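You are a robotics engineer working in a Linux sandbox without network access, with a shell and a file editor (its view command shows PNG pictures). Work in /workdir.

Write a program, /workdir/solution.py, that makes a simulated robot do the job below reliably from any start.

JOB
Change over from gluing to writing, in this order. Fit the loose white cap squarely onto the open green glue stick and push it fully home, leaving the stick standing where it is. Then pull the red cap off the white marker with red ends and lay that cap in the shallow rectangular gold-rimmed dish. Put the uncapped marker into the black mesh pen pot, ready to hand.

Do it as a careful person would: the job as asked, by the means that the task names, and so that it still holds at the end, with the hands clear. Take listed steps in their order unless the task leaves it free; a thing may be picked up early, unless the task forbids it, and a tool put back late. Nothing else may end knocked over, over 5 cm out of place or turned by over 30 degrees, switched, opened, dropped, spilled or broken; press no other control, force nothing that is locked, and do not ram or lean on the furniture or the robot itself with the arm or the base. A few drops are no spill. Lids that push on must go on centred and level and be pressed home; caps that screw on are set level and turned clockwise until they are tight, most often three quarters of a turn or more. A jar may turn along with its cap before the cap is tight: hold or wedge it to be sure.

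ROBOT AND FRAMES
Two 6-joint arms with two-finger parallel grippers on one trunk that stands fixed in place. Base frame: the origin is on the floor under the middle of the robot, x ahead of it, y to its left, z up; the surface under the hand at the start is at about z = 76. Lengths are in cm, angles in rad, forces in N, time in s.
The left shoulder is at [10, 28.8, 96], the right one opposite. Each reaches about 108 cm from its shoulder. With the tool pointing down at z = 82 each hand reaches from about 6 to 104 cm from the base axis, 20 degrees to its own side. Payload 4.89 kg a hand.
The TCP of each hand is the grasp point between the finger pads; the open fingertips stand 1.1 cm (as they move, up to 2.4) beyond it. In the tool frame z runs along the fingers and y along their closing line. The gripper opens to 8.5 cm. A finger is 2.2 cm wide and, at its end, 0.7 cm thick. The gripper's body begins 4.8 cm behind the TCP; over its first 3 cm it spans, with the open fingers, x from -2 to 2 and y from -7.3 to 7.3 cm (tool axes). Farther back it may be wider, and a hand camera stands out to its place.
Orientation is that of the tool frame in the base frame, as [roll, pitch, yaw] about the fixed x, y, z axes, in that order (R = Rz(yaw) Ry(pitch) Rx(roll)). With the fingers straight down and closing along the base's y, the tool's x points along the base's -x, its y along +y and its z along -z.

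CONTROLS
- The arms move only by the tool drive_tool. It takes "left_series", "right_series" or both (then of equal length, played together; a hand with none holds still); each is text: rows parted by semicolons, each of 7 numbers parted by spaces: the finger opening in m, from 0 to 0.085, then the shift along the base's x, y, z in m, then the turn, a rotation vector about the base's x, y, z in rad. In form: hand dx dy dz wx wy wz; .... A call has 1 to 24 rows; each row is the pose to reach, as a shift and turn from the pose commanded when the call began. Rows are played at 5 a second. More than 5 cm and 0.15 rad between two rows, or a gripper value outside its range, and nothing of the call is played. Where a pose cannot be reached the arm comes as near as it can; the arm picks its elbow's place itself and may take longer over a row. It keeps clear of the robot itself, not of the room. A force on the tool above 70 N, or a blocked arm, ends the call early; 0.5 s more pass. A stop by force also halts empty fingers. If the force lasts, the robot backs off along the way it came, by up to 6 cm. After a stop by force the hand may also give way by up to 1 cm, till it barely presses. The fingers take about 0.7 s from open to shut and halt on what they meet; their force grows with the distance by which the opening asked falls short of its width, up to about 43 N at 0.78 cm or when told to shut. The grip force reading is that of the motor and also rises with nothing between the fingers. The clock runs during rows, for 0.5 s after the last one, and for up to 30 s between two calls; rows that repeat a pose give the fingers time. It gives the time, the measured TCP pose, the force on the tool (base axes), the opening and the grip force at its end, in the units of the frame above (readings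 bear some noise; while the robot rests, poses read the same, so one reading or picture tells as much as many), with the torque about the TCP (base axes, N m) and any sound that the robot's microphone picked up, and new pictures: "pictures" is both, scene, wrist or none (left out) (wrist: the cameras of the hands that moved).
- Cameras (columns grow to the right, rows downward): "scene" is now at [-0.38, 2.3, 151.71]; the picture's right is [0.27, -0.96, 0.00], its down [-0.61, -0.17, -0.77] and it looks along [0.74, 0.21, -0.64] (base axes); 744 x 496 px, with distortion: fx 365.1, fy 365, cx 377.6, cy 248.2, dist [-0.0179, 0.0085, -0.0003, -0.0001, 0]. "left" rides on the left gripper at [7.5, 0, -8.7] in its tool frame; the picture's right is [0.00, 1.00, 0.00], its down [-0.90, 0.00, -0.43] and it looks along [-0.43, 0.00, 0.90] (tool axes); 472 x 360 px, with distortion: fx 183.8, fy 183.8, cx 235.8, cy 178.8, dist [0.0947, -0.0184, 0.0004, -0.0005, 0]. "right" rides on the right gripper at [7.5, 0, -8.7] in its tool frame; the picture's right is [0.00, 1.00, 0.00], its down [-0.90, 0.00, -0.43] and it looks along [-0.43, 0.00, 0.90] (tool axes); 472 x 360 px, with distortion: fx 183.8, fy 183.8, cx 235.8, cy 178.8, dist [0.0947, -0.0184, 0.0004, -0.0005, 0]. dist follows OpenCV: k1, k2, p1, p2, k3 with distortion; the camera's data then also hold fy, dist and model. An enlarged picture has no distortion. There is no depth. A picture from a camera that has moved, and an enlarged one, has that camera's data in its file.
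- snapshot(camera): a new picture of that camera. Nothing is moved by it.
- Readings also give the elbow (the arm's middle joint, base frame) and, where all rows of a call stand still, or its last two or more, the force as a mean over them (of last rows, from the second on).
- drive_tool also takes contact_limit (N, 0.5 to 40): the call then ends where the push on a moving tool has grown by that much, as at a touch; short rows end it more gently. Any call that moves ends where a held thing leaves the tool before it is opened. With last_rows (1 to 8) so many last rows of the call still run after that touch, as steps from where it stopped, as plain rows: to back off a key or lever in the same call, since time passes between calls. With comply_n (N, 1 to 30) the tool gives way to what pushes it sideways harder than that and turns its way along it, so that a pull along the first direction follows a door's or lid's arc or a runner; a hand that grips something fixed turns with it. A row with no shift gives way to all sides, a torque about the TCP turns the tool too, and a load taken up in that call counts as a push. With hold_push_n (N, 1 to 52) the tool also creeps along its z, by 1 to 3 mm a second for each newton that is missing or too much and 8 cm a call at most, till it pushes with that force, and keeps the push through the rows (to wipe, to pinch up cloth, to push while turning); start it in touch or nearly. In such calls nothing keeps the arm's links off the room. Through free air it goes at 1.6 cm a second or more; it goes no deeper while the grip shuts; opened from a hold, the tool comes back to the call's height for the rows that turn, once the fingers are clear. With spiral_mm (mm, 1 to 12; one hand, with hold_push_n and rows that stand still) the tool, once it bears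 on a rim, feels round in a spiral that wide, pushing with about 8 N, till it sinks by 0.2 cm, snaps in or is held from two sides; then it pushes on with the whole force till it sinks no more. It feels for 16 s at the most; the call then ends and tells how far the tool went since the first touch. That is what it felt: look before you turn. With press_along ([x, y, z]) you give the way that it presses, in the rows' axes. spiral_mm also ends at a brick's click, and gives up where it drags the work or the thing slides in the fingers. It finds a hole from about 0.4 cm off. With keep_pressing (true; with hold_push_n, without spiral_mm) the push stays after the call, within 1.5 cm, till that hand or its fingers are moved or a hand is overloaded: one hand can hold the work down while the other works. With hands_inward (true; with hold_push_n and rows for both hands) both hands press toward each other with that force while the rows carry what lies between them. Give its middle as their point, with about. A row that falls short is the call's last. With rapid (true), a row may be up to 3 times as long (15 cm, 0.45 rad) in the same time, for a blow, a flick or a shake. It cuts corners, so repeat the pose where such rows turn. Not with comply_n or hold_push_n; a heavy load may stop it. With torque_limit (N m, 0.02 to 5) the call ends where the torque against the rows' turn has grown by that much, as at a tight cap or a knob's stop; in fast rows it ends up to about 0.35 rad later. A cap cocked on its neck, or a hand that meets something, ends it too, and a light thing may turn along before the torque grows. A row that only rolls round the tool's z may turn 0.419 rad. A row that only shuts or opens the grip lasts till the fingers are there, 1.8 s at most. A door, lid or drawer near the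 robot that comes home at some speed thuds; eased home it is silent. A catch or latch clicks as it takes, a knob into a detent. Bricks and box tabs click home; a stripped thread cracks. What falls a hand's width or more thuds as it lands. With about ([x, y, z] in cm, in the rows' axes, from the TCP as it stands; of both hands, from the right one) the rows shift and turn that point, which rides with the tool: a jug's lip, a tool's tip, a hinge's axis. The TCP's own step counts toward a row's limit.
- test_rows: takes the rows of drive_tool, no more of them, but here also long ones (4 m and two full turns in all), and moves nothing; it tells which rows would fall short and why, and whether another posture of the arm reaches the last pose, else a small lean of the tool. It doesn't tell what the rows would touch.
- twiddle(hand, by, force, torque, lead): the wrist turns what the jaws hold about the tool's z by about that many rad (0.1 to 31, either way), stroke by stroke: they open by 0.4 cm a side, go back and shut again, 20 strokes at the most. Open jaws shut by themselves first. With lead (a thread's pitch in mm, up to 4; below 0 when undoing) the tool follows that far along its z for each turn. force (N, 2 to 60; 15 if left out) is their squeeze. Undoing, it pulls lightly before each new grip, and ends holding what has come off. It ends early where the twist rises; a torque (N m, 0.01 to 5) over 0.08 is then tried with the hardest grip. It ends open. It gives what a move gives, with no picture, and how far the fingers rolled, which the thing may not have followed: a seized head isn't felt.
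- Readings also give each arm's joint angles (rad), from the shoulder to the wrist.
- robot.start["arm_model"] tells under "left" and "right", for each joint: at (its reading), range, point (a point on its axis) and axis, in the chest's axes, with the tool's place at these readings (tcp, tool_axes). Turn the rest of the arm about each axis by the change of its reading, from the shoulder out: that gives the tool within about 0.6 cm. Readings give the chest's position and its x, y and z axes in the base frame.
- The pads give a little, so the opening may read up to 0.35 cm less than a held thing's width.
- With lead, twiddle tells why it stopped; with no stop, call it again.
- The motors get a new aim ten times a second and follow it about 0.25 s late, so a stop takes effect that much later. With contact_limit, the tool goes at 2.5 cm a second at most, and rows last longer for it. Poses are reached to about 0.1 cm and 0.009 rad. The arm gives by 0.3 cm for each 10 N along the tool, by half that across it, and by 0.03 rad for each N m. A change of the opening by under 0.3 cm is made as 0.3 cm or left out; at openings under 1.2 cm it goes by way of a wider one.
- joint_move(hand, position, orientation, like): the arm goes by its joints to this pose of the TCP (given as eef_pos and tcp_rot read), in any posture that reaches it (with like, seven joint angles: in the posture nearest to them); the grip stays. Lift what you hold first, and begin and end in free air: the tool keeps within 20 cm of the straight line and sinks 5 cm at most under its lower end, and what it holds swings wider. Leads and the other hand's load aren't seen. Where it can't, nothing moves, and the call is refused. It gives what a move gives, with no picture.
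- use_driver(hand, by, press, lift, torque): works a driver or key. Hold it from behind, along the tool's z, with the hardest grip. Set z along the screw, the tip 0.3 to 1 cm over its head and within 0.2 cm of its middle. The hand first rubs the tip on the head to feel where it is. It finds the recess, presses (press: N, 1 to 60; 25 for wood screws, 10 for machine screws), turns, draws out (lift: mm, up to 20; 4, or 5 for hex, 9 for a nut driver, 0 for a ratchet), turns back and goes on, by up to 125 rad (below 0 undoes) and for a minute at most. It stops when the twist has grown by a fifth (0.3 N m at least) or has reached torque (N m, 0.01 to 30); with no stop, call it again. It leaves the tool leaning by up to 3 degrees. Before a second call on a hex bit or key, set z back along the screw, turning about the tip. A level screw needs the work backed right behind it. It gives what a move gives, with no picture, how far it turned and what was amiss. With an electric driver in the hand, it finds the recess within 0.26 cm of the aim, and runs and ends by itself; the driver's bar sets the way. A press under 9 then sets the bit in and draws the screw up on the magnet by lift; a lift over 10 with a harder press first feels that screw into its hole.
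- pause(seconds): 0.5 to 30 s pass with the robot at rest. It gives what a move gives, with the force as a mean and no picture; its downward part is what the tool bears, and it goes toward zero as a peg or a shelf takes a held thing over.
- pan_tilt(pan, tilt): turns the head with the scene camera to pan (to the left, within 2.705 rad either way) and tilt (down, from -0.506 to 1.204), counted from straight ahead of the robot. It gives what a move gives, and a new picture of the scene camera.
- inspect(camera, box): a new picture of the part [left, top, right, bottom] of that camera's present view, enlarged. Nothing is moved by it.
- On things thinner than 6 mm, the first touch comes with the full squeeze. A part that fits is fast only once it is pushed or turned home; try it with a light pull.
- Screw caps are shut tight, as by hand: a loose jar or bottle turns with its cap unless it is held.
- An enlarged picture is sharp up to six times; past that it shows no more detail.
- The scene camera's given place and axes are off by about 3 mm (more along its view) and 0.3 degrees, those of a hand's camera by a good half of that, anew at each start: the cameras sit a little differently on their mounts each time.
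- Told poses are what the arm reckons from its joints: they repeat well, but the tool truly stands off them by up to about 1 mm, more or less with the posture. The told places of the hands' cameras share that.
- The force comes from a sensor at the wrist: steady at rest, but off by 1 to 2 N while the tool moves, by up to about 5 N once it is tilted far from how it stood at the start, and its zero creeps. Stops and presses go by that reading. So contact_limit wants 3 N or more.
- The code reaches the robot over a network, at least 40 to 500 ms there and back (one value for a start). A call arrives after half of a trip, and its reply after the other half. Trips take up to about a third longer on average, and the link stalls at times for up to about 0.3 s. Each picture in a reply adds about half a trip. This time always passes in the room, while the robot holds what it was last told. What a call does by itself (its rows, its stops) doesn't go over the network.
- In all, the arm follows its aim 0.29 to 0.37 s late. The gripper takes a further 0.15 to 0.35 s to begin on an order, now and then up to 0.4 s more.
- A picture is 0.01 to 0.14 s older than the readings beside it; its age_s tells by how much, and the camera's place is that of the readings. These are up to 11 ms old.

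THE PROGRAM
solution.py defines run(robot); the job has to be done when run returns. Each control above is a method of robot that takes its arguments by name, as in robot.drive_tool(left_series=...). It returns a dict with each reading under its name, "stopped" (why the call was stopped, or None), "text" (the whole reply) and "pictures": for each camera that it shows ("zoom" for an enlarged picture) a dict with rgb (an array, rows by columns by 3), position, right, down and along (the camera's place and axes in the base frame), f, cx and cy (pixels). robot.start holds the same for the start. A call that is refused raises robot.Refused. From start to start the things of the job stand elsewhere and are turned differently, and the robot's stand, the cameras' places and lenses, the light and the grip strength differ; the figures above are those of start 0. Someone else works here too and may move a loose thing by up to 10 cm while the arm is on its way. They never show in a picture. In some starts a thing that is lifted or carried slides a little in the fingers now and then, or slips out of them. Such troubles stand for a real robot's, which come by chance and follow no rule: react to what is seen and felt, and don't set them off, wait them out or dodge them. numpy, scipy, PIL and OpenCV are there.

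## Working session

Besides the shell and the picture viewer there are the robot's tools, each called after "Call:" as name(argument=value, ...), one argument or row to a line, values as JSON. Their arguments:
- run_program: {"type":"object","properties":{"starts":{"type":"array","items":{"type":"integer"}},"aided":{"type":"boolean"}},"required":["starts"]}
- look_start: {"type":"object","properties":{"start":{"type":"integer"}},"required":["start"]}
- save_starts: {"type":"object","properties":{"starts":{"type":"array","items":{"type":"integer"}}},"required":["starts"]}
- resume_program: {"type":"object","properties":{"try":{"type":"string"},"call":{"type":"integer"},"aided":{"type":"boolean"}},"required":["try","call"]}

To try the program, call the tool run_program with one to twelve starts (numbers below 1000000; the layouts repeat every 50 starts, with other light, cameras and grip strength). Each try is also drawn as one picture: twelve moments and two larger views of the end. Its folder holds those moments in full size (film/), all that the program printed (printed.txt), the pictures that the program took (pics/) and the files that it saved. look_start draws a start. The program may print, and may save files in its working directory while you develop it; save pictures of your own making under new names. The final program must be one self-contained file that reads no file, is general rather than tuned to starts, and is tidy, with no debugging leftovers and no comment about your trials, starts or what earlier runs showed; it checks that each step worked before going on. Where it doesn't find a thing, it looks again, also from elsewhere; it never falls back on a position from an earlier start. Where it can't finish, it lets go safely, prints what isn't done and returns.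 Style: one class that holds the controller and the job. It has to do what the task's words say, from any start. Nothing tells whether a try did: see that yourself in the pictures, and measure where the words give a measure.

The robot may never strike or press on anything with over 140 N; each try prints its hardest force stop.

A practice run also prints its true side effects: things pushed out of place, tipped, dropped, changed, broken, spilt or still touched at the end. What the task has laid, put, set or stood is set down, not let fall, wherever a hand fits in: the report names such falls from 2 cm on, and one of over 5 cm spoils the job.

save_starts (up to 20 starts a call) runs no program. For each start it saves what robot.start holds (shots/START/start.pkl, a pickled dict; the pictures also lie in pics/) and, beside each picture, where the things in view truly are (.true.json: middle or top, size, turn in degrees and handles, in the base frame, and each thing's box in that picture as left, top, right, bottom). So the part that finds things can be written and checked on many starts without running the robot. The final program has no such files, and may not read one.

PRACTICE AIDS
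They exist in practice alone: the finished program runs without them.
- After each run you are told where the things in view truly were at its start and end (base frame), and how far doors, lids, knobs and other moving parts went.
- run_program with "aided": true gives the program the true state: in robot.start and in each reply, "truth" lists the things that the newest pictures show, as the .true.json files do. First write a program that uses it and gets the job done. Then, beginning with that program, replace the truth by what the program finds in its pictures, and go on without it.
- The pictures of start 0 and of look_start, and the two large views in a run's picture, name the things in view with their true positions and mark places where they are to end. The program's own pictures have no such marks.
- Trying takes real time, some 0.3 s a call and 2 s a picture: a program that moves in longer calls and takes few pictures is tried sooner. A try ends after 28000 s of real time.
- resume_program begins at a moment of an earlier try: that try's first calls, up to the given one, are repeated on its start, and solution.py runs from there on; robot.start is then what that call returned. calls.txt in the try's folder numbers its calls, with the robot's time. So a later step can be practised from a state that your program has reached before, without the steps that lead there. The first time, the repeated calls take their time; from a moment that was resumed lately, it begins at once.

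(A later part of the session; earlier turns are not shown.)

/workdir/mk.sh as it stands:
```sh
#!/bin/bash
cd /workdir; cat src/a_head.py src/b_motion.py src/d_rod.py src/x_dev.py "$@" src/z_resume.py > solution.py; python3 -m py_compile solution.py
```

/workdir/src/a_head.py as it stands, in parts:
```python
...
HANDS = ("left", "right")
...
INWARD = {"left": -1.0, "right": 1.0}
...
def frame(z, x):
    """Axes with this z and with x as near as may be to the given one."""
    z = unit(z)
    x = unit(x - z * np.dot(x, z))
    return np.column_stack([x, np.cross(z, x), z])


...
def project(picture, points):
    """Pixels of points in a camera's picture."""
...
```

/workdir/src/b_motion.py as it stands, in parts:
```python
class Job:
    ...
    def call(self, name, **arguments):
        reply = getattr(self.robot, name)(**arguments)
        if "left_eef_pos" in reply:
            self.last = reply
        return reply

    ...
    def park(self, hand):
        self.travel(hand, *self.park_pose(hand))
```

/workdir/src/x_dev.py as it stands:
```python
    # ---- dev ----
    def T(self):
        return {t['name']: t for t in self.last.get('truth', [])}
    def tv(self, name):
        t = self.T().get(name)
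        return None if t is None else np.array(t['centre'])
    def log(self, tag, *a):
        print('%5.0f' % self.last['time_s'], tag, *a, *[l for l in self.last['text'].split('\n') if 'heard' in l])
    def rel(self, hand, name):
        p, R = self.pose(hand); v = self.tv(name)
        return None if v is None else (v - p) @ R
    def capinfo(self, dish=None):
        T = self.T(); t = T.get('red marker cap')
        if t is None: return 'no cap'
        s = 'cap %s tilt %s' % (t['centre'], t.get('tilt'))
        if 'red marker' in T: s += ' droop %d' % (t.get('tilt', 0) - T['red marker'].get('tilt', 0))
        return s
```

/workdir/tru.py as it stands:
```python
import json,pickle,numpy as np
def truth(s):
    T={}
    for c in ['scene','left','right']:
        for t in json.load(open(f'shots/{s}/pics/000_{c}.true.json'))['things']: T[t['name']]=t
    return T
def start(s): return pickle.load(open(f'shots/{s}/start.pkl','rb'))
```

```bash
cd /workdir; python3 - <<'E'
from tru import *
print([(s,*np.round(truth(s)['pen pot']['centre'][:2]).astype(int).tolist()) for s in range(40)])
E
cat > src/e9.py <<'E'
    def park_pose(self, hand):
        return np.array([36.0, -66.0 * INWARD[hand], 112.0]), frame(-Z, -X)
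    def run(self):
        import pickle
        for h in HANDS: self.park(h)
        r = self.call('pan_tilt', pan=0.0, tilt=0.75); pic = r['pictures']['scene']; T = self.T()
        out = {'full': pic, 'truth': T, 'start': self.robot.start['pictures']}
        for name, half in (('glue stick', 8), ('glue stick cap', 6), ('red marker', 10), ('pen pot', 11), ('gold-rimmed dish', 14)):
            if name not in T: print('hidden', name); continue
            P = np.array(T[name]['centre']); (u, v), = project(pic, P); a = half * pic['f'] / ((P - pic['position']) @ pic['along']); a = max(a, 42)
            out[name] = self.call('inspect', camera='scene', box=[int(u - 1.5 * a), int(v - a), int(u + 1.5 * a), int(v + a)])['pictures']['zoom']
        pickle.dump(out, open('survey.pkl', 'wb'))
E
./mk.sh src/e9.py
```

```text
[(0, 74, -23), (1, 71, -44), (2, 72, -38), (3, 54, -18), (4, 72, -35), (5, 56, -22), (6, 60, -16), (7, 88, -14), (8, 77, -26), (9, 71, -43), (10, 84, -32), (11, 82, -26), (12, 76, -32), (13, 72, -35), (14, 77, -13), (15, 78, -42), (16, 66, -31), (17, 68, -6), (18, 58, -11), (19, 76, -40), (20, 81, -41), (21, 74, -43), (22, 64, -13), (23, 54, -29), (24, 51, -35), (25, 76, -42), (26, 59, -25), (27, 68, -32), (28, 78, -33), (29, 72, -26), (30, 83, -21), (31, 64, -26), (32, 69, -13), (33, 69, -32), (34, 57, -31), (35, 60, -19), (36, 80, -23), (37, 67, -14), (38, 78, -49), (39, 65, -13)]
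```

Call:
run_program(
  starts=[7,11,32,36],
  aided=true,
)

```text
start 7: the program ran to its end; ended at 13 s after 7 calls; force stops 0; side effects: none; picture: runs/022_start7/film.png
truly, at the start (base frame, cm): glue stick middle [71.2, 23.8, 80.1], turned -31.0 degrees; red marker middle [65.1, 14.1, 76.8], turned 0.0 degrees; gold-rimmed dish middle [120.8, 5.7, 77.1], turned -90.0 degrees; pen pot middle [87.8, -14.5, 80.9], turned 107.0 degrees; glue stick cap middle [67.0, 32.0, 77.3], turned -90.0 degrees; red marker cap middle [65.2, 19.4, 76.8], turned 0.0 degrees
truly, at the end (base frame, cm): glue stick middle [71.2, 23.8, 80.1], turned -31.0 degrees; red marker middle [65.1, 14.1, 76.8], turned 0.0 degrees; gold-rimmed dish middle [120.8, 5.7, 77.1], turned -90.0 degrees; pen pot middle [87.8, -14.5, 80.9], turned 107.0 degrees
hidden glue stick cap

start 11: the program ran to its end; ended at 12 s after 7 calls; force stops 0; side effects: none; picture: runs/022_start11/film.png
truly, at the start (base frame, cm): glue stick middle [74.7, 22.6, 80.1], turned 98.0 degrees; red marker middle [70.1, 9.1, 76.8], turned 0.0 degrees; gold-rimmed dish middle [130.4, -4.9, 77.1], turned -88.0 degrees; pen pot middle [82.4, -26.3, 80.9], turned 125.0 degrees; glue stick cap middle [72.0, 27.0, 77.3], turned -90.0 degrees; red marker cap middle [70.2, 14.4, 76.8], turned 0.0 degrees
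truly, at the end (base frame, cm): glue stick middle [74.7, 22.6, 80.1], turned 98.0 degrees; red marker middle [70.1, 9.1, 76.8], turned 0.0 degrees; gold-rimmed dish middle [130.4, -4.9, 77.1], turned -88.0 degrees; pen pot middle [82.4, -26.3, 80.9], turned 125.0 degrees
hidden glue stick cap

start 32: the program ran to its end; ended at 10 s after 7 calls; force stops 0; side effects: none; picture: runs/022_start32/film.png
truly, at the start (base frame, cm): glue stick middle [65.2, -0.4, 80.1], turned -60.0 degrees; red marker middle [65.1, 14.1, 76.8], turned 0.0 degrees; gold-rimmed dish middle [120.8, 5.7, 77.1], turned -90.0 degrees; pen pot middle [69.2, -12.9, 80.9], turned 118.0 degrees; glue stick cap middle [67.0, 32.0, 77.3], turned -90.0 degrees; red marker cap middle [65.2, 19.4, 76.8], turned 0.0 degrees
truly, at the end (base frame, cm): glue stick middle [65.2, -0.4, 80.1], turned -60.0 degrees; red marker middle [65.1, 14.1, 76.8], turned 0.0 degrees; gold-rimmed dish middle [120.8, 5.7, 77.1], turned -90.0 degrees; pen pot middle [69.2, -12.9, 80.9], turned 118.0 degrees
hidden glue stick cap

start 36: the program ran to its end; ended at 10 s after 7 calls; force stops 0; side effects: none; picture: runs/022_start36/film.png
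truly, at the start (base frame, cm): glue stick middle [69.5, 13.3, 80.1], turned -102.0 degrees; red marker middle [65.1, 9.1, 76.8], turned 0.0 degrees; gold-rimmed dish middle [120.8, 0.7, 77.1], turned -90.0 degrees; pen pot middle [79.5, -23.1, 80.9], turned -168.0 degrees; glue stick cap middle [67.0, 27.0, 77.3], turned -90.0 degrees; red marker cap middle [65.2, 14.4, 76.8], turned 0.0 degrees
truly, at the end (base frame, cm): glue stick middle [69.5, 13.3, 80.1], turned -102.0 degrees; red marker middle [65.1, 9.1, 76.8], turned 0.0 degrees; gold-rimmed dish middle [120.8, 0.7, 77.1], turned -90.0 degrees; pen pot middle [79.5, -23.1, 80.9], turned -168.0 degrees
hidden glue stick cap
```

```bash
cd /workdir; ls runs/022_start7/pics | grep png | tr '\n' ' '; python3 - <<'E'
import pickle,cv2,numpy as np
rows=[]
for s in (7,11,32,36):
    d=pickle.load(open(f'runs/022_start{s}/survey.pkl','rb'))
    rows.append(np.hstack([cv2.resize(d[k]['rgb'][...,::-1],(390,260),interpolation=cv2.INTER_AREA) for k in ('full','glue stick','pen pot','gold-rimmed dish')]))
cv2.imwrite('v/m.png',np.vstack(rows)); print({k:(v if k!='rgb' else v.shape) for k,v in d['pen pot'].items()}, d['full']['along'])
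E
```

```text
000_left.png 000_right.png 000_scene.png 004_scene.png 005_zoom.png 006_zoom.png 007_zoom.png 008_zoom.png {'position': array([-3.100e-01, -1.000e-02,  1.512e+02]), 'right': array([-0.0017, -1.    ,  0.    ]), 'down': array([-0.6814,  0.0012, -0.7319]), 'along': array([ 0.7319, -0.0012, -0.6814]), 'f': 2001.3, 'cx': -55.6, 'cy': 310.2, 'age_s': 0.05, 'rgb': (500, 744, 3)} [ 0.7319 -0.0012 -0.6814]
```

View /workdir/v/m.png

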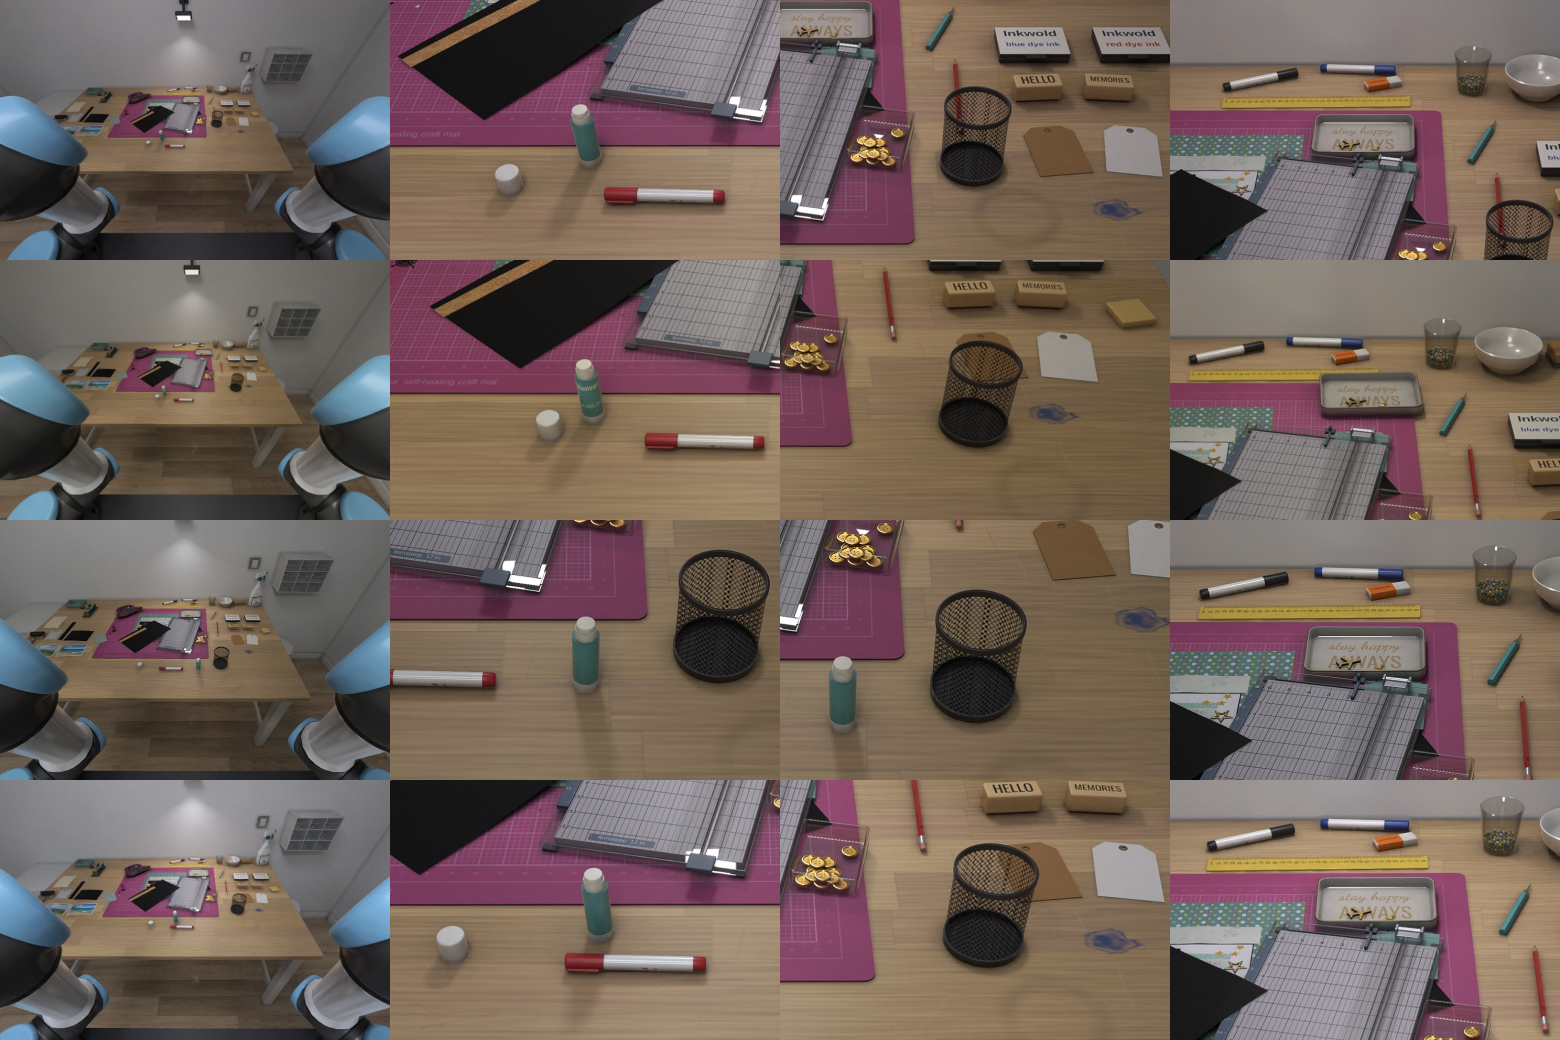

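```bash
cd /workdir; ls; ls src; wc -l src/*; cat mk.sh; cat src/a_head.py
```

```text
__pycache__
e1.py
e2.py
e3.py
e4.py
e5.py
lib0.py
mk.sh
mont.py
off.py
pics
runs
shots
show.sh
solution.py
src
start0
t1.py
t2.py
t3.py
t4.py
t5.py
t6.py
t7.py
tab.py
tru.py
v
a_head.py
b_motion.py
c_vision.py
d_rod.py
e6.py
e7.py
e8.py
e8b.py
e9.py
x_dev.py
z_resume.py
  109 src/a_head.py
  217 src/b_motion.py
  114 src/c_vision.py
   67 src/d_rod.py
   69 src/e6.py
   34 src/e7.py
   78 src/e8.py
   10 src/e8b.py
   12 src/e9.py
   17 src/x_dev.py
    6 src/z_resume.py
  733 total
#!/bin/bash
cd /workdir; cat src/a_head.py src/b_motion.py src/d_rod.py src/x_dev.py "$@" src/z_resume.py > solution.py; python3 -m py_compile solution.py
import itertools

import cv2
import numpy as np
from scipy.spatial.transform import Rotation

X, Y, Z = np.eye(3)
HANDS = ("left", "right")
OTHER = {"left": "right", "right": "left"}
INWARD = {"left": -1.0, "right": 1.0}
JOINTS = [0, 1, 3, 4, 5, 6]

# Sizes in cm.
TABLE = 76.0
FINGERTIP = 2.35
FOREARM_R, WRIST_R = 6.0, 5.0
STICK_R, STICK_H, CAPPED_H = 1.25, 8.3, 9.35
LID_R, LID_H = 1.32, 2.7
MARKER_R, MARKER_L, BARREL_END = 0.7, 12.2, 9.55
CAP_R, CAP_L = 0.85, 3.7
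POT_R, POT_H, POT_FLOOR = 4.0, 9.8, 0.7
DISH_HALF, DISH_CORNER, DISH_RIM, DISH_FLOOR = np.array([5.6, 7.9]), 1.5, 78.0, 76.6


def unit(v):
    v = np.asarray(v, float)
    return v / np.linalg.norm(v)


def heading(angle, slope=0.0):
    """Unit vector at this azimuth that points down by slope."""
    return np.array([np.cos(angle) * np.cos(slope), np.sin(angle) * np.cos(slope), -np.sin(slope)])


def azimuth(v):
    return np.arctan2(v[1], v[0])


def turn(vector):
    return cv2.Rodrigues(np.asarray(vector, float))[0]


def turn_between(start, end):
    return Rotation.from_matrix(end @ start.T).as_rotvec()


def frame(z, x):
    """Axes with this z and with x as near as may be to the given one."""
    z = unit(z)
    x = unit(x - z * np.dot(x, z))
    return np.column_stack([x, np.cross(z, x), z])


def at_height(xy, z):
    return np.array([xy[0], xy[1], z], float)


def beads(start, end, radius, count):
    """Spheres (x, y, z, r) in a row."""
    return np.column_stack([np.linspace(start, end, count), np.full(count, radius)])


def project(picture, points):
    """Pixels of points in a camera's picture."""
    rays = np.atleast_2d(points) - picture["position"]
    flat = np.column_stack([rays @ picture["right"], rays @ picture["down"]])
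    flat /= np.maximum(rays @ picture["along"], 1.0)[:, None]
    if picture.get("dist") is not None:
        square = np.minimum((flat ** 2).sum(axis=1, keepdims=True), 3.0)
        flat *= 1 + picture["dist"][0] * square + picture["dist"][1] * square ** 2
    return flat * picture["f"] + [picture["cx"], picture["cy"]]


def drum(colour, start, end, radius, end_radius=None):
    """A round part along a thing's z: its colour, its outline points and those of a margin around it."""
    ring = np.array([heading(angle) for angle in np.linspace(0, 2 * np.pi, 24, endpoint=False)])
    end_radius = end_radius or radius
    return colour, *(np.vstack([(radius + m) * ring + (start - m) * Z, (end_radius + m) * ring + (end + m) * Z])
                     for m in (0, 0.25 + 0.1 * radius))


def tray(colour):
    """The dish's opening as such a part."""
    ring = np.array([heading(angle) for angle in np.linspace(0.01, 2 * np.pi + 0.01, 24, endpoint=False)])
    corners = np.sign(ring) * [*(DISH_HALF - DISH_CORNER), 0]
    return colour, corners + DISH_CORNER * ring, corners + (DISH_CORNER + 1.2) * ring


BARREL = [drum("white", 1.3, BARREL_END, MARKER_R), drum("red", 0, 1.3, MARKER_R)]
SHAPES = {
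    "stick": [drum("teal", 1.0, 6.65, STICK_R), drum("white", 0, 1.0, STICK_R), drum("white", 6.65, STICK_H, 1.0, 0.9)],
    "lid": [drum("white", 0, LID_H, LID_R)],
    "marker": [drum("red", BARREL_END, BARREL_END + CAP_L, CAP_R)] + BARREL,
    "bare marker": [drum("red", BARREL_END, 10.7, 0.53), drum("red", 10.7, MARKER_L, 0.5, 0.08)] + BARREL,
    "cap": [drum("red", 0, CAP_L, CAP_R)],
    "pot": [drum("dark", 0, POT_H, POT_R)],
    "dish": [tray("grey")],
}


class Trouble(Exception):
    """A step did not work."""


DIP = np.radians(12)
ROLLS = (0.15, 0.85)
WOOD = np.array([0.15, -0.245])
```

```bash
cd /workdir; cat src/b_motion.py
```

```text
class Job:
    def __init__(self, robot):
        self.robot = robot
        self.last = robot.start
        self.opening = {hand: 8.5 for hand in HANDS}
        self.load = {hand: np.zeros((0, 4)) for hand in HANDS}
        self.posts = {}
        model = robot.start["arm_model"]["right"]
        points = np.array(model["point"])[JOINTS]
        across = unit(model["axis"][1])
        self.limits = np.array(model["range"])[JOINTS]
        self.root = points[0] + np.round(robot.start["chest position"])
        self.upper = np.linalg.norm(np.cross(points[2] - points[1], across))
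        self.fore = np.linalg.norm(np.cross(points[3] - points[2], across))
        self.fore_offset = (points[3] - points[0]) @ across
        self.offset = (points[4] - points[0]) @ across
        self.knuckle = abs((points[5] - points[4]) @ unit(model["axis"][5]))
        self.tool = (model["tcp"] - points[4]) @ unit(model["tool_axes"][2])

    # ---- kinematics: the left arm is the mirror image of the right one ----

    def chain(self, hand, q):
        """Tool pose and the points shoulder, elbow, wrist 1, 2 and 3 at joint angles q."""
        ahead, side = heading(q[0]), heading(q[0] + np.pi / 2)
        shoulder = self.root + self.fore_offset * side
        elbow = shoulder + self.upper * (np.sin(q[1]) * ahead + np.cos(q[1]) * Z)
        wrist1 = elbow + self.fore * (np.sin(q[1] + q[2]) * ahead + np.cos(q[1] + q[2]) * Z)
        wrist2 = wrist1 + (self.offset - self.fore_offset) * side
        pitch = q[3] - q[1] - q[2]
        knuckle = np.cos(pitch) * ahead + np.sin(pitch) * Z
        z = np.sin(q[4]) * (np.sin(pitch) * ahead - np.cos(pitch) * Z) + np.cos(q[4]) * side
        x = -np.cos(q[5]) * knuckle - np.sin(q[5]) * np.cross(z, knuckle)
        wrist3 = wrist2 + self.knuckle * knuckle
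        mirror = np.array([1.0, INWARD[hand], 1.0])
        points = np.array([shoulder, elbow, wrist1, wrist2, wrist3]) * mirror
        return (wrist3 + self.tool * z) * mirror, frame(z * mirror, x * mirror), points

    def solve(self, hand, p, R, bend=0.09):
        """Joint angles for a tool pose, with the elbow up and bent by at least bend; else None."""
        mirror = np.array([1.0, INWARD[hand], 1.0])
        z, x = R[:, 2] * mirror, R[:, 0] * mirror
        wrist3 = p * mirror - self.tool * z - self.root
        swing = azimuth(wrist3) - np.arcsin(min(1.0, self.offset / np.hypot(*wrist3[:2])))
        ahead, side = heading(swing), heading(swing + np.pi / 2)
        yaw = np.arccos(np.clip(z @ side, -1, 1))
        pitch = np.arctan2(z @ ahead, -z[2])
        knuckle = np.cos(pitch) * ahead + np.sin(pitch) * Z
        wrist1 = wrist3 - self.knuckle * knuckle
        out, up = wrist1 @ ahead, wrist1[2]
        cosine = (out ** 2 + up ** 2 - self.upper ** 2 - self.fore ** 2) / (2 * self.upper * self.fore)
        if not -1 < cosine <= np.cos(bend) or np.sin(yaw) < 0.3:
            return None
        elbow = np.arccos(cosine)
        lift = np.arctan2(out, up) - np.arctan2(self.fore * np.sin(elbow), self.upper + self.fore * cosine)
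        roll = np.arctan2(-x @ np.cross(z, knuckle), -x @ knuckle)
        q = np.array([swing, lift, elbow, pitch + lift + elbow, yaw, roll])
        return q if np.all((q > self.limits[:, 0] + 0.02) & (q < self.limits[:, 1] - 0.02)) else None

    def pose(self, hand):
        angles = self.last[hand + "_tcp_rot"]
        return np.array(self.last[hand + "_eef_pos"]), Rotation.from_euler("xyz", angles).as_matrix()

    def joints(self, hand):
        return np.array(self.last[hand + "_joint angles"])[JOINTS]

    def shoulder(self, hand):
        return self.root * [1.0, INWARD[hand], 1.0]

    def outward(self, hand, point):
        """Azimuth from this arm's shoulder to a point."""
        return azimuth(point - self.shoulder(hand))

    # ---- clearance ----

    def hand_spheres(self, hand, p, R, opening=None):
        half = (self.opening[hand] if opening is None else opening) / 2
        rows = [beads([0, 0, -11.5], [0, 0, -self.tool], 4.2, 6),
                beads([4.0, 0, -9.7], [8.0, 0, -9.7], 2.6, 3)]
        for s in (-1, 1):
            rows += [beads([x, s * (half + 0.45), 1.85], [x, s * (half + 0.7), -1.5], 0.55, 4) for x in (-0.6, 0.6)]
            rows += [beads([0, s * (half + 1.0), -3.0], [0, s * (4.7 + 0.22 * half), -6.6], 1.6, 4),
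                     beads([0, 0, -6.8], [0, s * (4.4 + 0.22 * half), -7.5], 2.0, 4)]
        spheres = np.vstack(rows + [self.load[hand]])
        return np.column_stack([spheres[:, :3] @ R.T + p, spheres[:, 3]])

    def arm_spheres(self, hand, q, opening=None):
        p, R, (shoulder, elbow, wrist1, wrist2, wrist3) = self.chain(hand, q)
        side = unit(wrist2 - wrist1)
        return np.vstack([beads(shoulder + 13 * side, elbow + 13 * side, 7.0, 9),
                          beads(elbow, wrist1, FOREARM_R, 21),
                          beads(wrist1, wrist2, WRIST_R, 6),
                          beads(wrist2, wrist3, WRIST_R, 5),
                          self.hand_spheres(hand, p, R, opening)])

    def clearance(self, spheres, skip=(), floor=None):
        """Least gap between spheres and the tall things, and a floor at this height if given."""
        gap = np.inf if floor is None else np.min(spheres[:, 2] - spheres[:, 3]) - floor
        for name, (centre, radius, top) in self.posts.items():
            if name not in skip:
                aside = np.hypot(*(spheres[:, :2] - centre[:2]).T) - radius
                above = spheres[:, 2] - top
                apart = np.hypot(np.maximum(aside, 0), np.maximum(above, 0)) + np.minimum(np.maximum(aside, above), 0)
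                gap = min(gap, np.min(apart - spheres[:, 3]))
        return gap

    @staticmethod
    def apart(one, two):
        distance = np.linalg.norm(one[:, None, :3] - two[None, :, :3], axis=2)
        return np.min(distance - one[:, None, 3] - two[None, :, 3])

    # ---- motion ----

    def call(self, name, **arguments):
        reply = getattr(self.robot, name)(**arguments)
        if "left_eef_pos" in reply:
            self.last = reply
        return reply

    def play(self, paths, may_stop=False, **options):
        """Drive the hands through lists of poses, one pose a row."""
        total, done = max(len(path) for path in paths.values()), 0
        while done < total:
            base = {hand: self.pose(hand) for hand in paths}
            rows = []
            while len(rows) < 24 and done < total:
                row = {}
                for hand, path in paths.items():
                    p, R = path[min(done, len(path) - 1)]
                    row[hand] = [self.opening[hand] / 100, *(p - base[hand][0]) / 100, *turn_between(base[hand][1], R)]
                if max(np.linalg.norm(values[4:]) for values in row.values()) > 2.0:
                    break
                rows.append(row)
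                done += 1
            series = {hand + "_series": ";".join(" ".join("%.5f" % v for v in row[hand]) for row in rows)
                      for hand in paths}
            reply = self.call("drive_tool", pictures="none", **series, **options)
            if reply["stopped"]:
                if may_stop:
                    break
                raise Trouble(reply["stopped"])
        return reply

    @staticmethod
    def sample(curve, step=4.0, swivel=0.125):
        """Poses along curve(0..1), easing in and out, no farther apart than step and swivel."""
        marks = np.linspace(0, 1, 41)
        poses = [curve(u) for u in marks]
        cost = np.cumsum([0] + [max(np.linalg.norm(a[0] - b[0]) / step,
                                    np.linalg.norm(turn_between(a[1], b[1])) / swivel, 1e-6)
                                for a, b in zip(poses, poses[1:])])
        count = int(np.ceil(cost[-1])) + 2
        pace = np.minimum(1, np.minimum(np.arange(1, count + 1), np.arange(count, 0, -1)) / 2.5)
        return [curve(u) for u in np.interp(np.cumsum(pace) / pace.sum() * cost[-1], cost, marks)]

    def line(self, start, end, step=4.0, swivel=0.125):
        spin = turn_between(start[1], end[1])
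        return self.sample(lambda u: (start[0] + u * (end[0] - start[0]), turn(u * spin) @ start[1]), step, swivel)

    def arc(self, hand, start, end, step=4.0, swivel=0.125):
        return self.sample(lambda u: self.chain(hand, start + u * (end - start))[:2], step, swivel)

    def move(self, hand, p, R=None, step=3.0, swivel=0.125, **options):
        now = self.pose(hand)
        return self.play({hand: self.line(now, (p, now[1] if R is None else R), step, swivel)}, **options)

    def shift(self, hand, by, step=3.0, **options):
        return self.move(hand, self.pose(hand)[0] + by, step=step, **options)

    def fingers(self, hand, opening):
        self.opening[hand] = opening
        self.play({hand: [self.pose(hand)]}, may_stop=True)
        return self.last[hand + "_width"]

    def raised(self, hand, q, rise):
        """Joint angles with the tool higher by rise, drawn toward the shoulder as far as that takes."""
        p, R, _ = self.chain(hand, q)
        back = -heading(self.outward(hand, p))
        found = (self.solve(hand, p + rise * Z + draw * back, R, 0.3) for draw in range(0, 40, 3))
        return next((angles for angles in found if angles is not None), q)

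    def travel(self, hand, p, R, step=4.0, swivel=0.125):
        """Go to a pose in free air by the joints, on a way that clears the things and the other arm."""
        start, goal = self.joints(hand), self.solve(hand, p, R)
        if goal is None:
            raise Trouble("a pose is out of the %s arm's reach" % hand)
        other = self.arm_spheres(OTHER[hand], self.joints(OTHER[hand]))

        def room(q):
            spheres = self.arm_spheres(hand, q)
            return min(self.clearance(spheres, floor=TABLE + 3), self.apart(spheres, other))

        def least_room(way):
            return min(room(q) for a, b in zip(way, way[1:])
                       for q in np.linspace(a, b, 3 + int(np.abs(b - a).max() / 0.08)))

        ways = [[start, goal]]
        for rise in (6, 14, 24):
            first, second = self.raised(hand, start, rise), self.raised(hand, goal, rise)
            ways += [[start, first, goal], [start, second, goal], [start, first, second, goal]]
        for inward in (0.2, 0.45):
            aside = np.array([inward, 0, 0, 0, 0, 0])
            ways.append([start, self.raised(hand, start, 10) - aside, self.raised(hand, goal, 10) - aside, goal])
        needed = min(2.5, room(start) - 0.2, room(goal) - 0.2)
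        way = next((way for way in ways if least_room(way) >= needed), None)
        if way is None:
            way = max(ways, key=least_room)
            if least_room(way) < min(needed, 0.5):
                raise Trouble("there is no clear way for the %s arm" % hand)
        path = [pose for a, b in zip(way, way[1:]) for pose in self.arc(hand, a, b, step, swivel)]
        self.play({hand: path[:-1] + [(p, R)]})

    def park_pose(self, hand):
        return np.array([44.0, -50.0 * INWARD[hand], 112.0]), frame(-Z, -X)

    def park(self, hand):
        self.travel(hand, *self.park_pose(hand))
```

```bash
cd /workdir; cat src/c_vision.py; cat src/d_rod.py
```

```text
    # ---- seeing ----

    @staticmethod
    def tones(picture):
        """Red over green, blue over green and brightness of each pixel, as logarithms."""
        logs = np.log(cv2.GaussianBlur(picture["rgb"].astype(np.float32), (0, 0), 0.8) + 4)
        return np.dstack([logs[..., 0] - logs[..., 1], logs[..., 2] - logs[..., 1], logs.mean(axis=2)])

    def balance(self, picture):
        """The tones that grey has in this camera, at the brightness of the wooden table."""
        spots = np.array([[x, y, TABLE] for x in range(46, 110, 2) for y in range(-60, 70, 2)])
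        samples = self.pixels(self.tones(picture), project(picture, spots))
        wood = np.array([0.18, -0.28, 0.0])
        for spread in (0.15, 0.08, 0.05):
            wood = np.median(samples[np.hypot(*(samples[:, :2] - wood[:2]).T) < spread], axis=0)
        return wood - [*WOOD, 0]

    @staticmethod
    def pixels(image, places):
        """An image's values at these pixels; zero outside of it."""
        column, row = np.round(places).astype(int).T
        inside = (column >= 0) & (column < image.shape[1]) & (row >= 0) & (row < image.shape[0])
        values = np.zeros((len(places), *image.shape[2:]), np.float32)
        values[inside] = image[row[inside], column[inside]]
        return values

    def classify(self, camera, picture):
        """Add to a picture how well each pixel matches each colour, from -1 to 1."""
        red, blue, light = np.moveaxis(self.tones(picture) - self.grey[camera].astype(np.float32), 2, 0)
        wood = np.hypot(red - WOOD[0], blue - WOOD[1]) < 0.07
        if wood.mean() > 0.15:
            light = light - np.percentile(light[wood], 60)
        tint = np.hypot(red, blue)
        scores = {"red": (red - 1.5 * np.abs(blue) - 0.3) / 0.15,
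                  "teal": np.minimum(-red - 0.11, 0.12 - blue) / 0.08,
                  "white": np.minimum((0.15 - tint) / 0.06, (light + 0.45) / 0.12),
                  "grey": np.minimum((0.22 - tint) / 0.08, (light + 1.3) / 0.2),
                  "dark": np.minimum((-0.2 - light) / 0.12, (0.4 - tint) / 0.08)}
        hand = np.clip(np.minimum((-0.5 - light) / 0.1, (0.2 - tint) / 0.05), 0, 1)
        colours = {name: np.clip(score, -1, 1) * (1 - hand * (name not in ("dark", "grey")))
                   for name, score in scores.items()}
        return dict(picture, colours=colours, seen=1 - hand)

    @staticmethod
    def match(parts, pose, picture, hidden=()):
        """How well a thing at a pose explains a picture: the score and the area that the thing covers."""
        p, R = pose
        parts = sorted(parts, key=lambda part: -np.linalg.norm(p + R @ part[1].mean(axis=0) - picture["position"]))
        outlines = [project(picture, part[k] @ R.T + p) for k in (2, 1) for part in parts]
        corners = np.vstack(outlines)
        low = np.maximum(corners.min(axis=0).astype(int), 0)
        high = np.minimum(corners.max(axis=0).astype(int) + 2, picture["rgb"].shape[1::-1])
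        if np.any(high <= low):
            return 0.0, 1.0
        labels = np.zeros((high - low)[::-1], np.uint8)
        for label, outline in enumerate(outlines + [project(picture, points) for points in hidden], 1):
            hull = cv2.convexHull(np.round(16 * (outline - low)).astype(np.int32))
            cv2.fillConvexPoly(labels, hull, label, cv2.LINE_8, 4)
        score = area = 0.0
        for label, part in enumerate(parts, 1):
            colour = picture["colours"][part[0]][low[1]:high[1], low[0]:high[0]]
            inside = colour[labels == label + len(parts)]
            score += inside.sum() - 1.5 * np.maximum(colour[labels == label], 0).sum()
            area += np.abs(inside).sum() + 0.15 * inside.size
        return 1.15 * score, max(area, 1.0)

    def fit(self, parts, pose, pictures, shifts=(X, Y), turns=(), step=0.5, hidden=()):
        """Shift and turn a thing until it best explains the pictures; gives its pose and a quality up to 1."""
        middle = np.vstack([part[1] for part in parts])
        size, middle = np.ptp(middle, axis=0).max() / 2, (middle.min(axis=0) + middle.max(axis=0)) / 2
        moves = np.array([[*v, 0, 0, 0] for v in shifts] + [[0, 0, 0, *v / size] for v in turns])

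        def moved(amounts):
            move = amounts @ moves
            R = turn(move[3:]) @ pose[1]
            return pose[0] + move[:3] + (pose[1] - R) @ middle, R

        def total(amounts):
            return np.sum([self.match(parts, moved(amounts), picture, hidden) for picture in pictures], axis=0)

        axes = np.eye(len(moves))
        single = [sign * axis for axis in axes for sign in (1, -1)]
        double = [a * s + b * t for a, b in itertools.combinations(axes, 2) for s in (0.7, -0.7) for t in (0.7, -0.7)]
        best, value = np.zeros(len(moves)), total(np.zeros(len(moves)))
        for _ in range(80):
            for ways in (single, double):
                trials = [(total(best + step * way), best + step * way) for way in ways]
                result, amounts = max(trials, key=lambda trial: trial[0][0], default=(value, best))
                if result[0] > value[0]:
                    best, value = amounts, result
                    break
            else:
                step /= 2
                if step < 0.012:
                    break
        return moved(best), value[0] / value[1]

    def candidates(self, parts, picture, postures, zone, count=3):
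        """The likeliest poses in a zone (x from, x to, y from, y to), given (height, axes) postures."""
        key = parts[0][1].mean(axis=0)
        pitch = max(0.8, np.ptp(parts[0][1][:, 0]) / 6)
        grid = np.array(list(itertools.product(np.arange(*zone[:2], pitch), np.arange(*zone[2:], pitch), [0])))
        found = []
        for height, R in postures:
            keys = grid + (height + (R @ key)[2]) * Z
            for spot in keys[self.pixels(picture["colours"][parts[0][0]], project(picture, keys)) > 0]:
                score, area = self.match(parts, (spot - R @ key, R), picture)
                found.append((score / area, len(found), spot, R))
        kept = []
        for _, _, spot, R in sorted(found, reverse=True):
            if len(kept) < count and all(np.linalg.norm(spot - other) > 4 * pitch for other, _ in kept):
                kept.append((spot, R))
        return [(spot - R @ key, R) for spot, R in kept]

    # ---- handling a rod: the marker or the pencil ----

    def carry(self, hand, tail, way, length, radius):
        """Note a rod in the hand; gives its tail and direction in the tool's frame."""
        p, R = self.pose(hand)
        tail, way = (tail - p) @ R, way @ R
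        self.load[hand] = beads(tail, tail + length * way, radius, 10)
        return tail, way

    def rod_grips(self, hand, tail, way, spots, leans, opening):
        """Grips from above on a lying rod, as (room, pose, spot, lean)."""
        level = unit(way * [1, 1, 0])
        for spot, lean, side in itertools.product(spots, leans, (1, -1)):
            z = np.sin(lean) * level - np.cos(lean) * Z
            R = frame(z, side * level)
            tip = at_height(tail + spot * way, TABLE + 0.14 + 1.1 * abs(np.sin(lean)))
            tip = tip + level * np.tan(lean) * ((tail + spot * way)[2] - tip[2])
            p = tip - FINGERTIP * z
            angles = [self.solve(hand, p + rise * Z, R, 0.25) for rise in (0, 4, 9)]
            if all(q is not None for q in angles):
                yield min(self.clearance(self.arm_spheres(hand, q, opening)) for q in angles), (p, R), spot, lean

    def meeting(self, taker):
        """Where a rod's tail is offered to this hand, and the way the rod then points."""
        return np.array([62.0, -6.0 * INWARD[taker], 104.0]), heading(0.8 * INWARD[taker])

    @staticmethod
    def holding_pose(tail_in_hand, way_in_hand, tail, way):
        """Tool pose that puts a rod held from above at this tail and level direction."""
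        up_in_hand = unit(np.cross(np.cross(way_in_hand, -Z), way_in_hand))
        R = frame(way, Z) @ frame(way_in_hand, up_in_hand).T
        return tail - R @ tail_in_hand, R

    def take_tail(self, hand, tail, way, bite):
        """Grip the last bite cm of a level rod with the fingers nearly along it."""
        R = frame(heading(azimuth(way), DIP), Z)
        grip = tail + bite * way - R @ [0.3, 0, FINGERTIP]
        self.opening[hand] = 3.2
        self.travel(hand, grip - 6 * R[:, 2], R)
        self.move(hand, grip, R, step=1.5)
        return self.fingers(hand, 0)

    def roll_pose(self, hand, plan, roll, offset=0.0):
        R = turn(-INWARD[hand] * roll * plan["z"]) @ frame(plan["z"], Z)
        return plan["point"] + offset - R @ plan["point_in_hand"], R

    def plan_delivery(self, hand, point_in_hand, height=79.6):
        """The pose that gets a held rod's point farthest, up to a cap's length, over the dish's rim."""
        centre, axes = self.dish
        side = -INWARD[hand] * np.sign(axes[1][1]) * axes[1]
        entry = at_height(centre - DISH_HALF[0] * axes[0] + (DISH_HALF[1] - 2.0) * side, height)
        radial, square = self.outward(hand, entry), azimuth(axes[0])
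        for depth in np.arange(4.2, -0.1, -0.15):
            found = []
            for share, pitch in itertools.product((1, 0.5, 0), np.radians(np.arange(26, 52, 1.5))):
                course = radial + share * (square - radial)
                plan = {"point": entry + depth * heading(course), "z": heading(course, pitch),
                        "point_in_hand": point_in_hand, "depth": depth, "hand": hand}
                angles = [self.solve(hand, *self.roll_pose(hand, plan, roll)) for roll in ROLLS]
                if all(q is not None for q in angles):
                    plan["room"] = min(self.clearance(self.arm_spheres(hand, q, 1.4)) for q in angles)
                    if plan["room"] > 0.9:
                        found.append((min(plan["room"], 2.5) + share - abs(pitch - 0.65), len(found), plan))
            if found:
                return max(found)[2]
        return None
```

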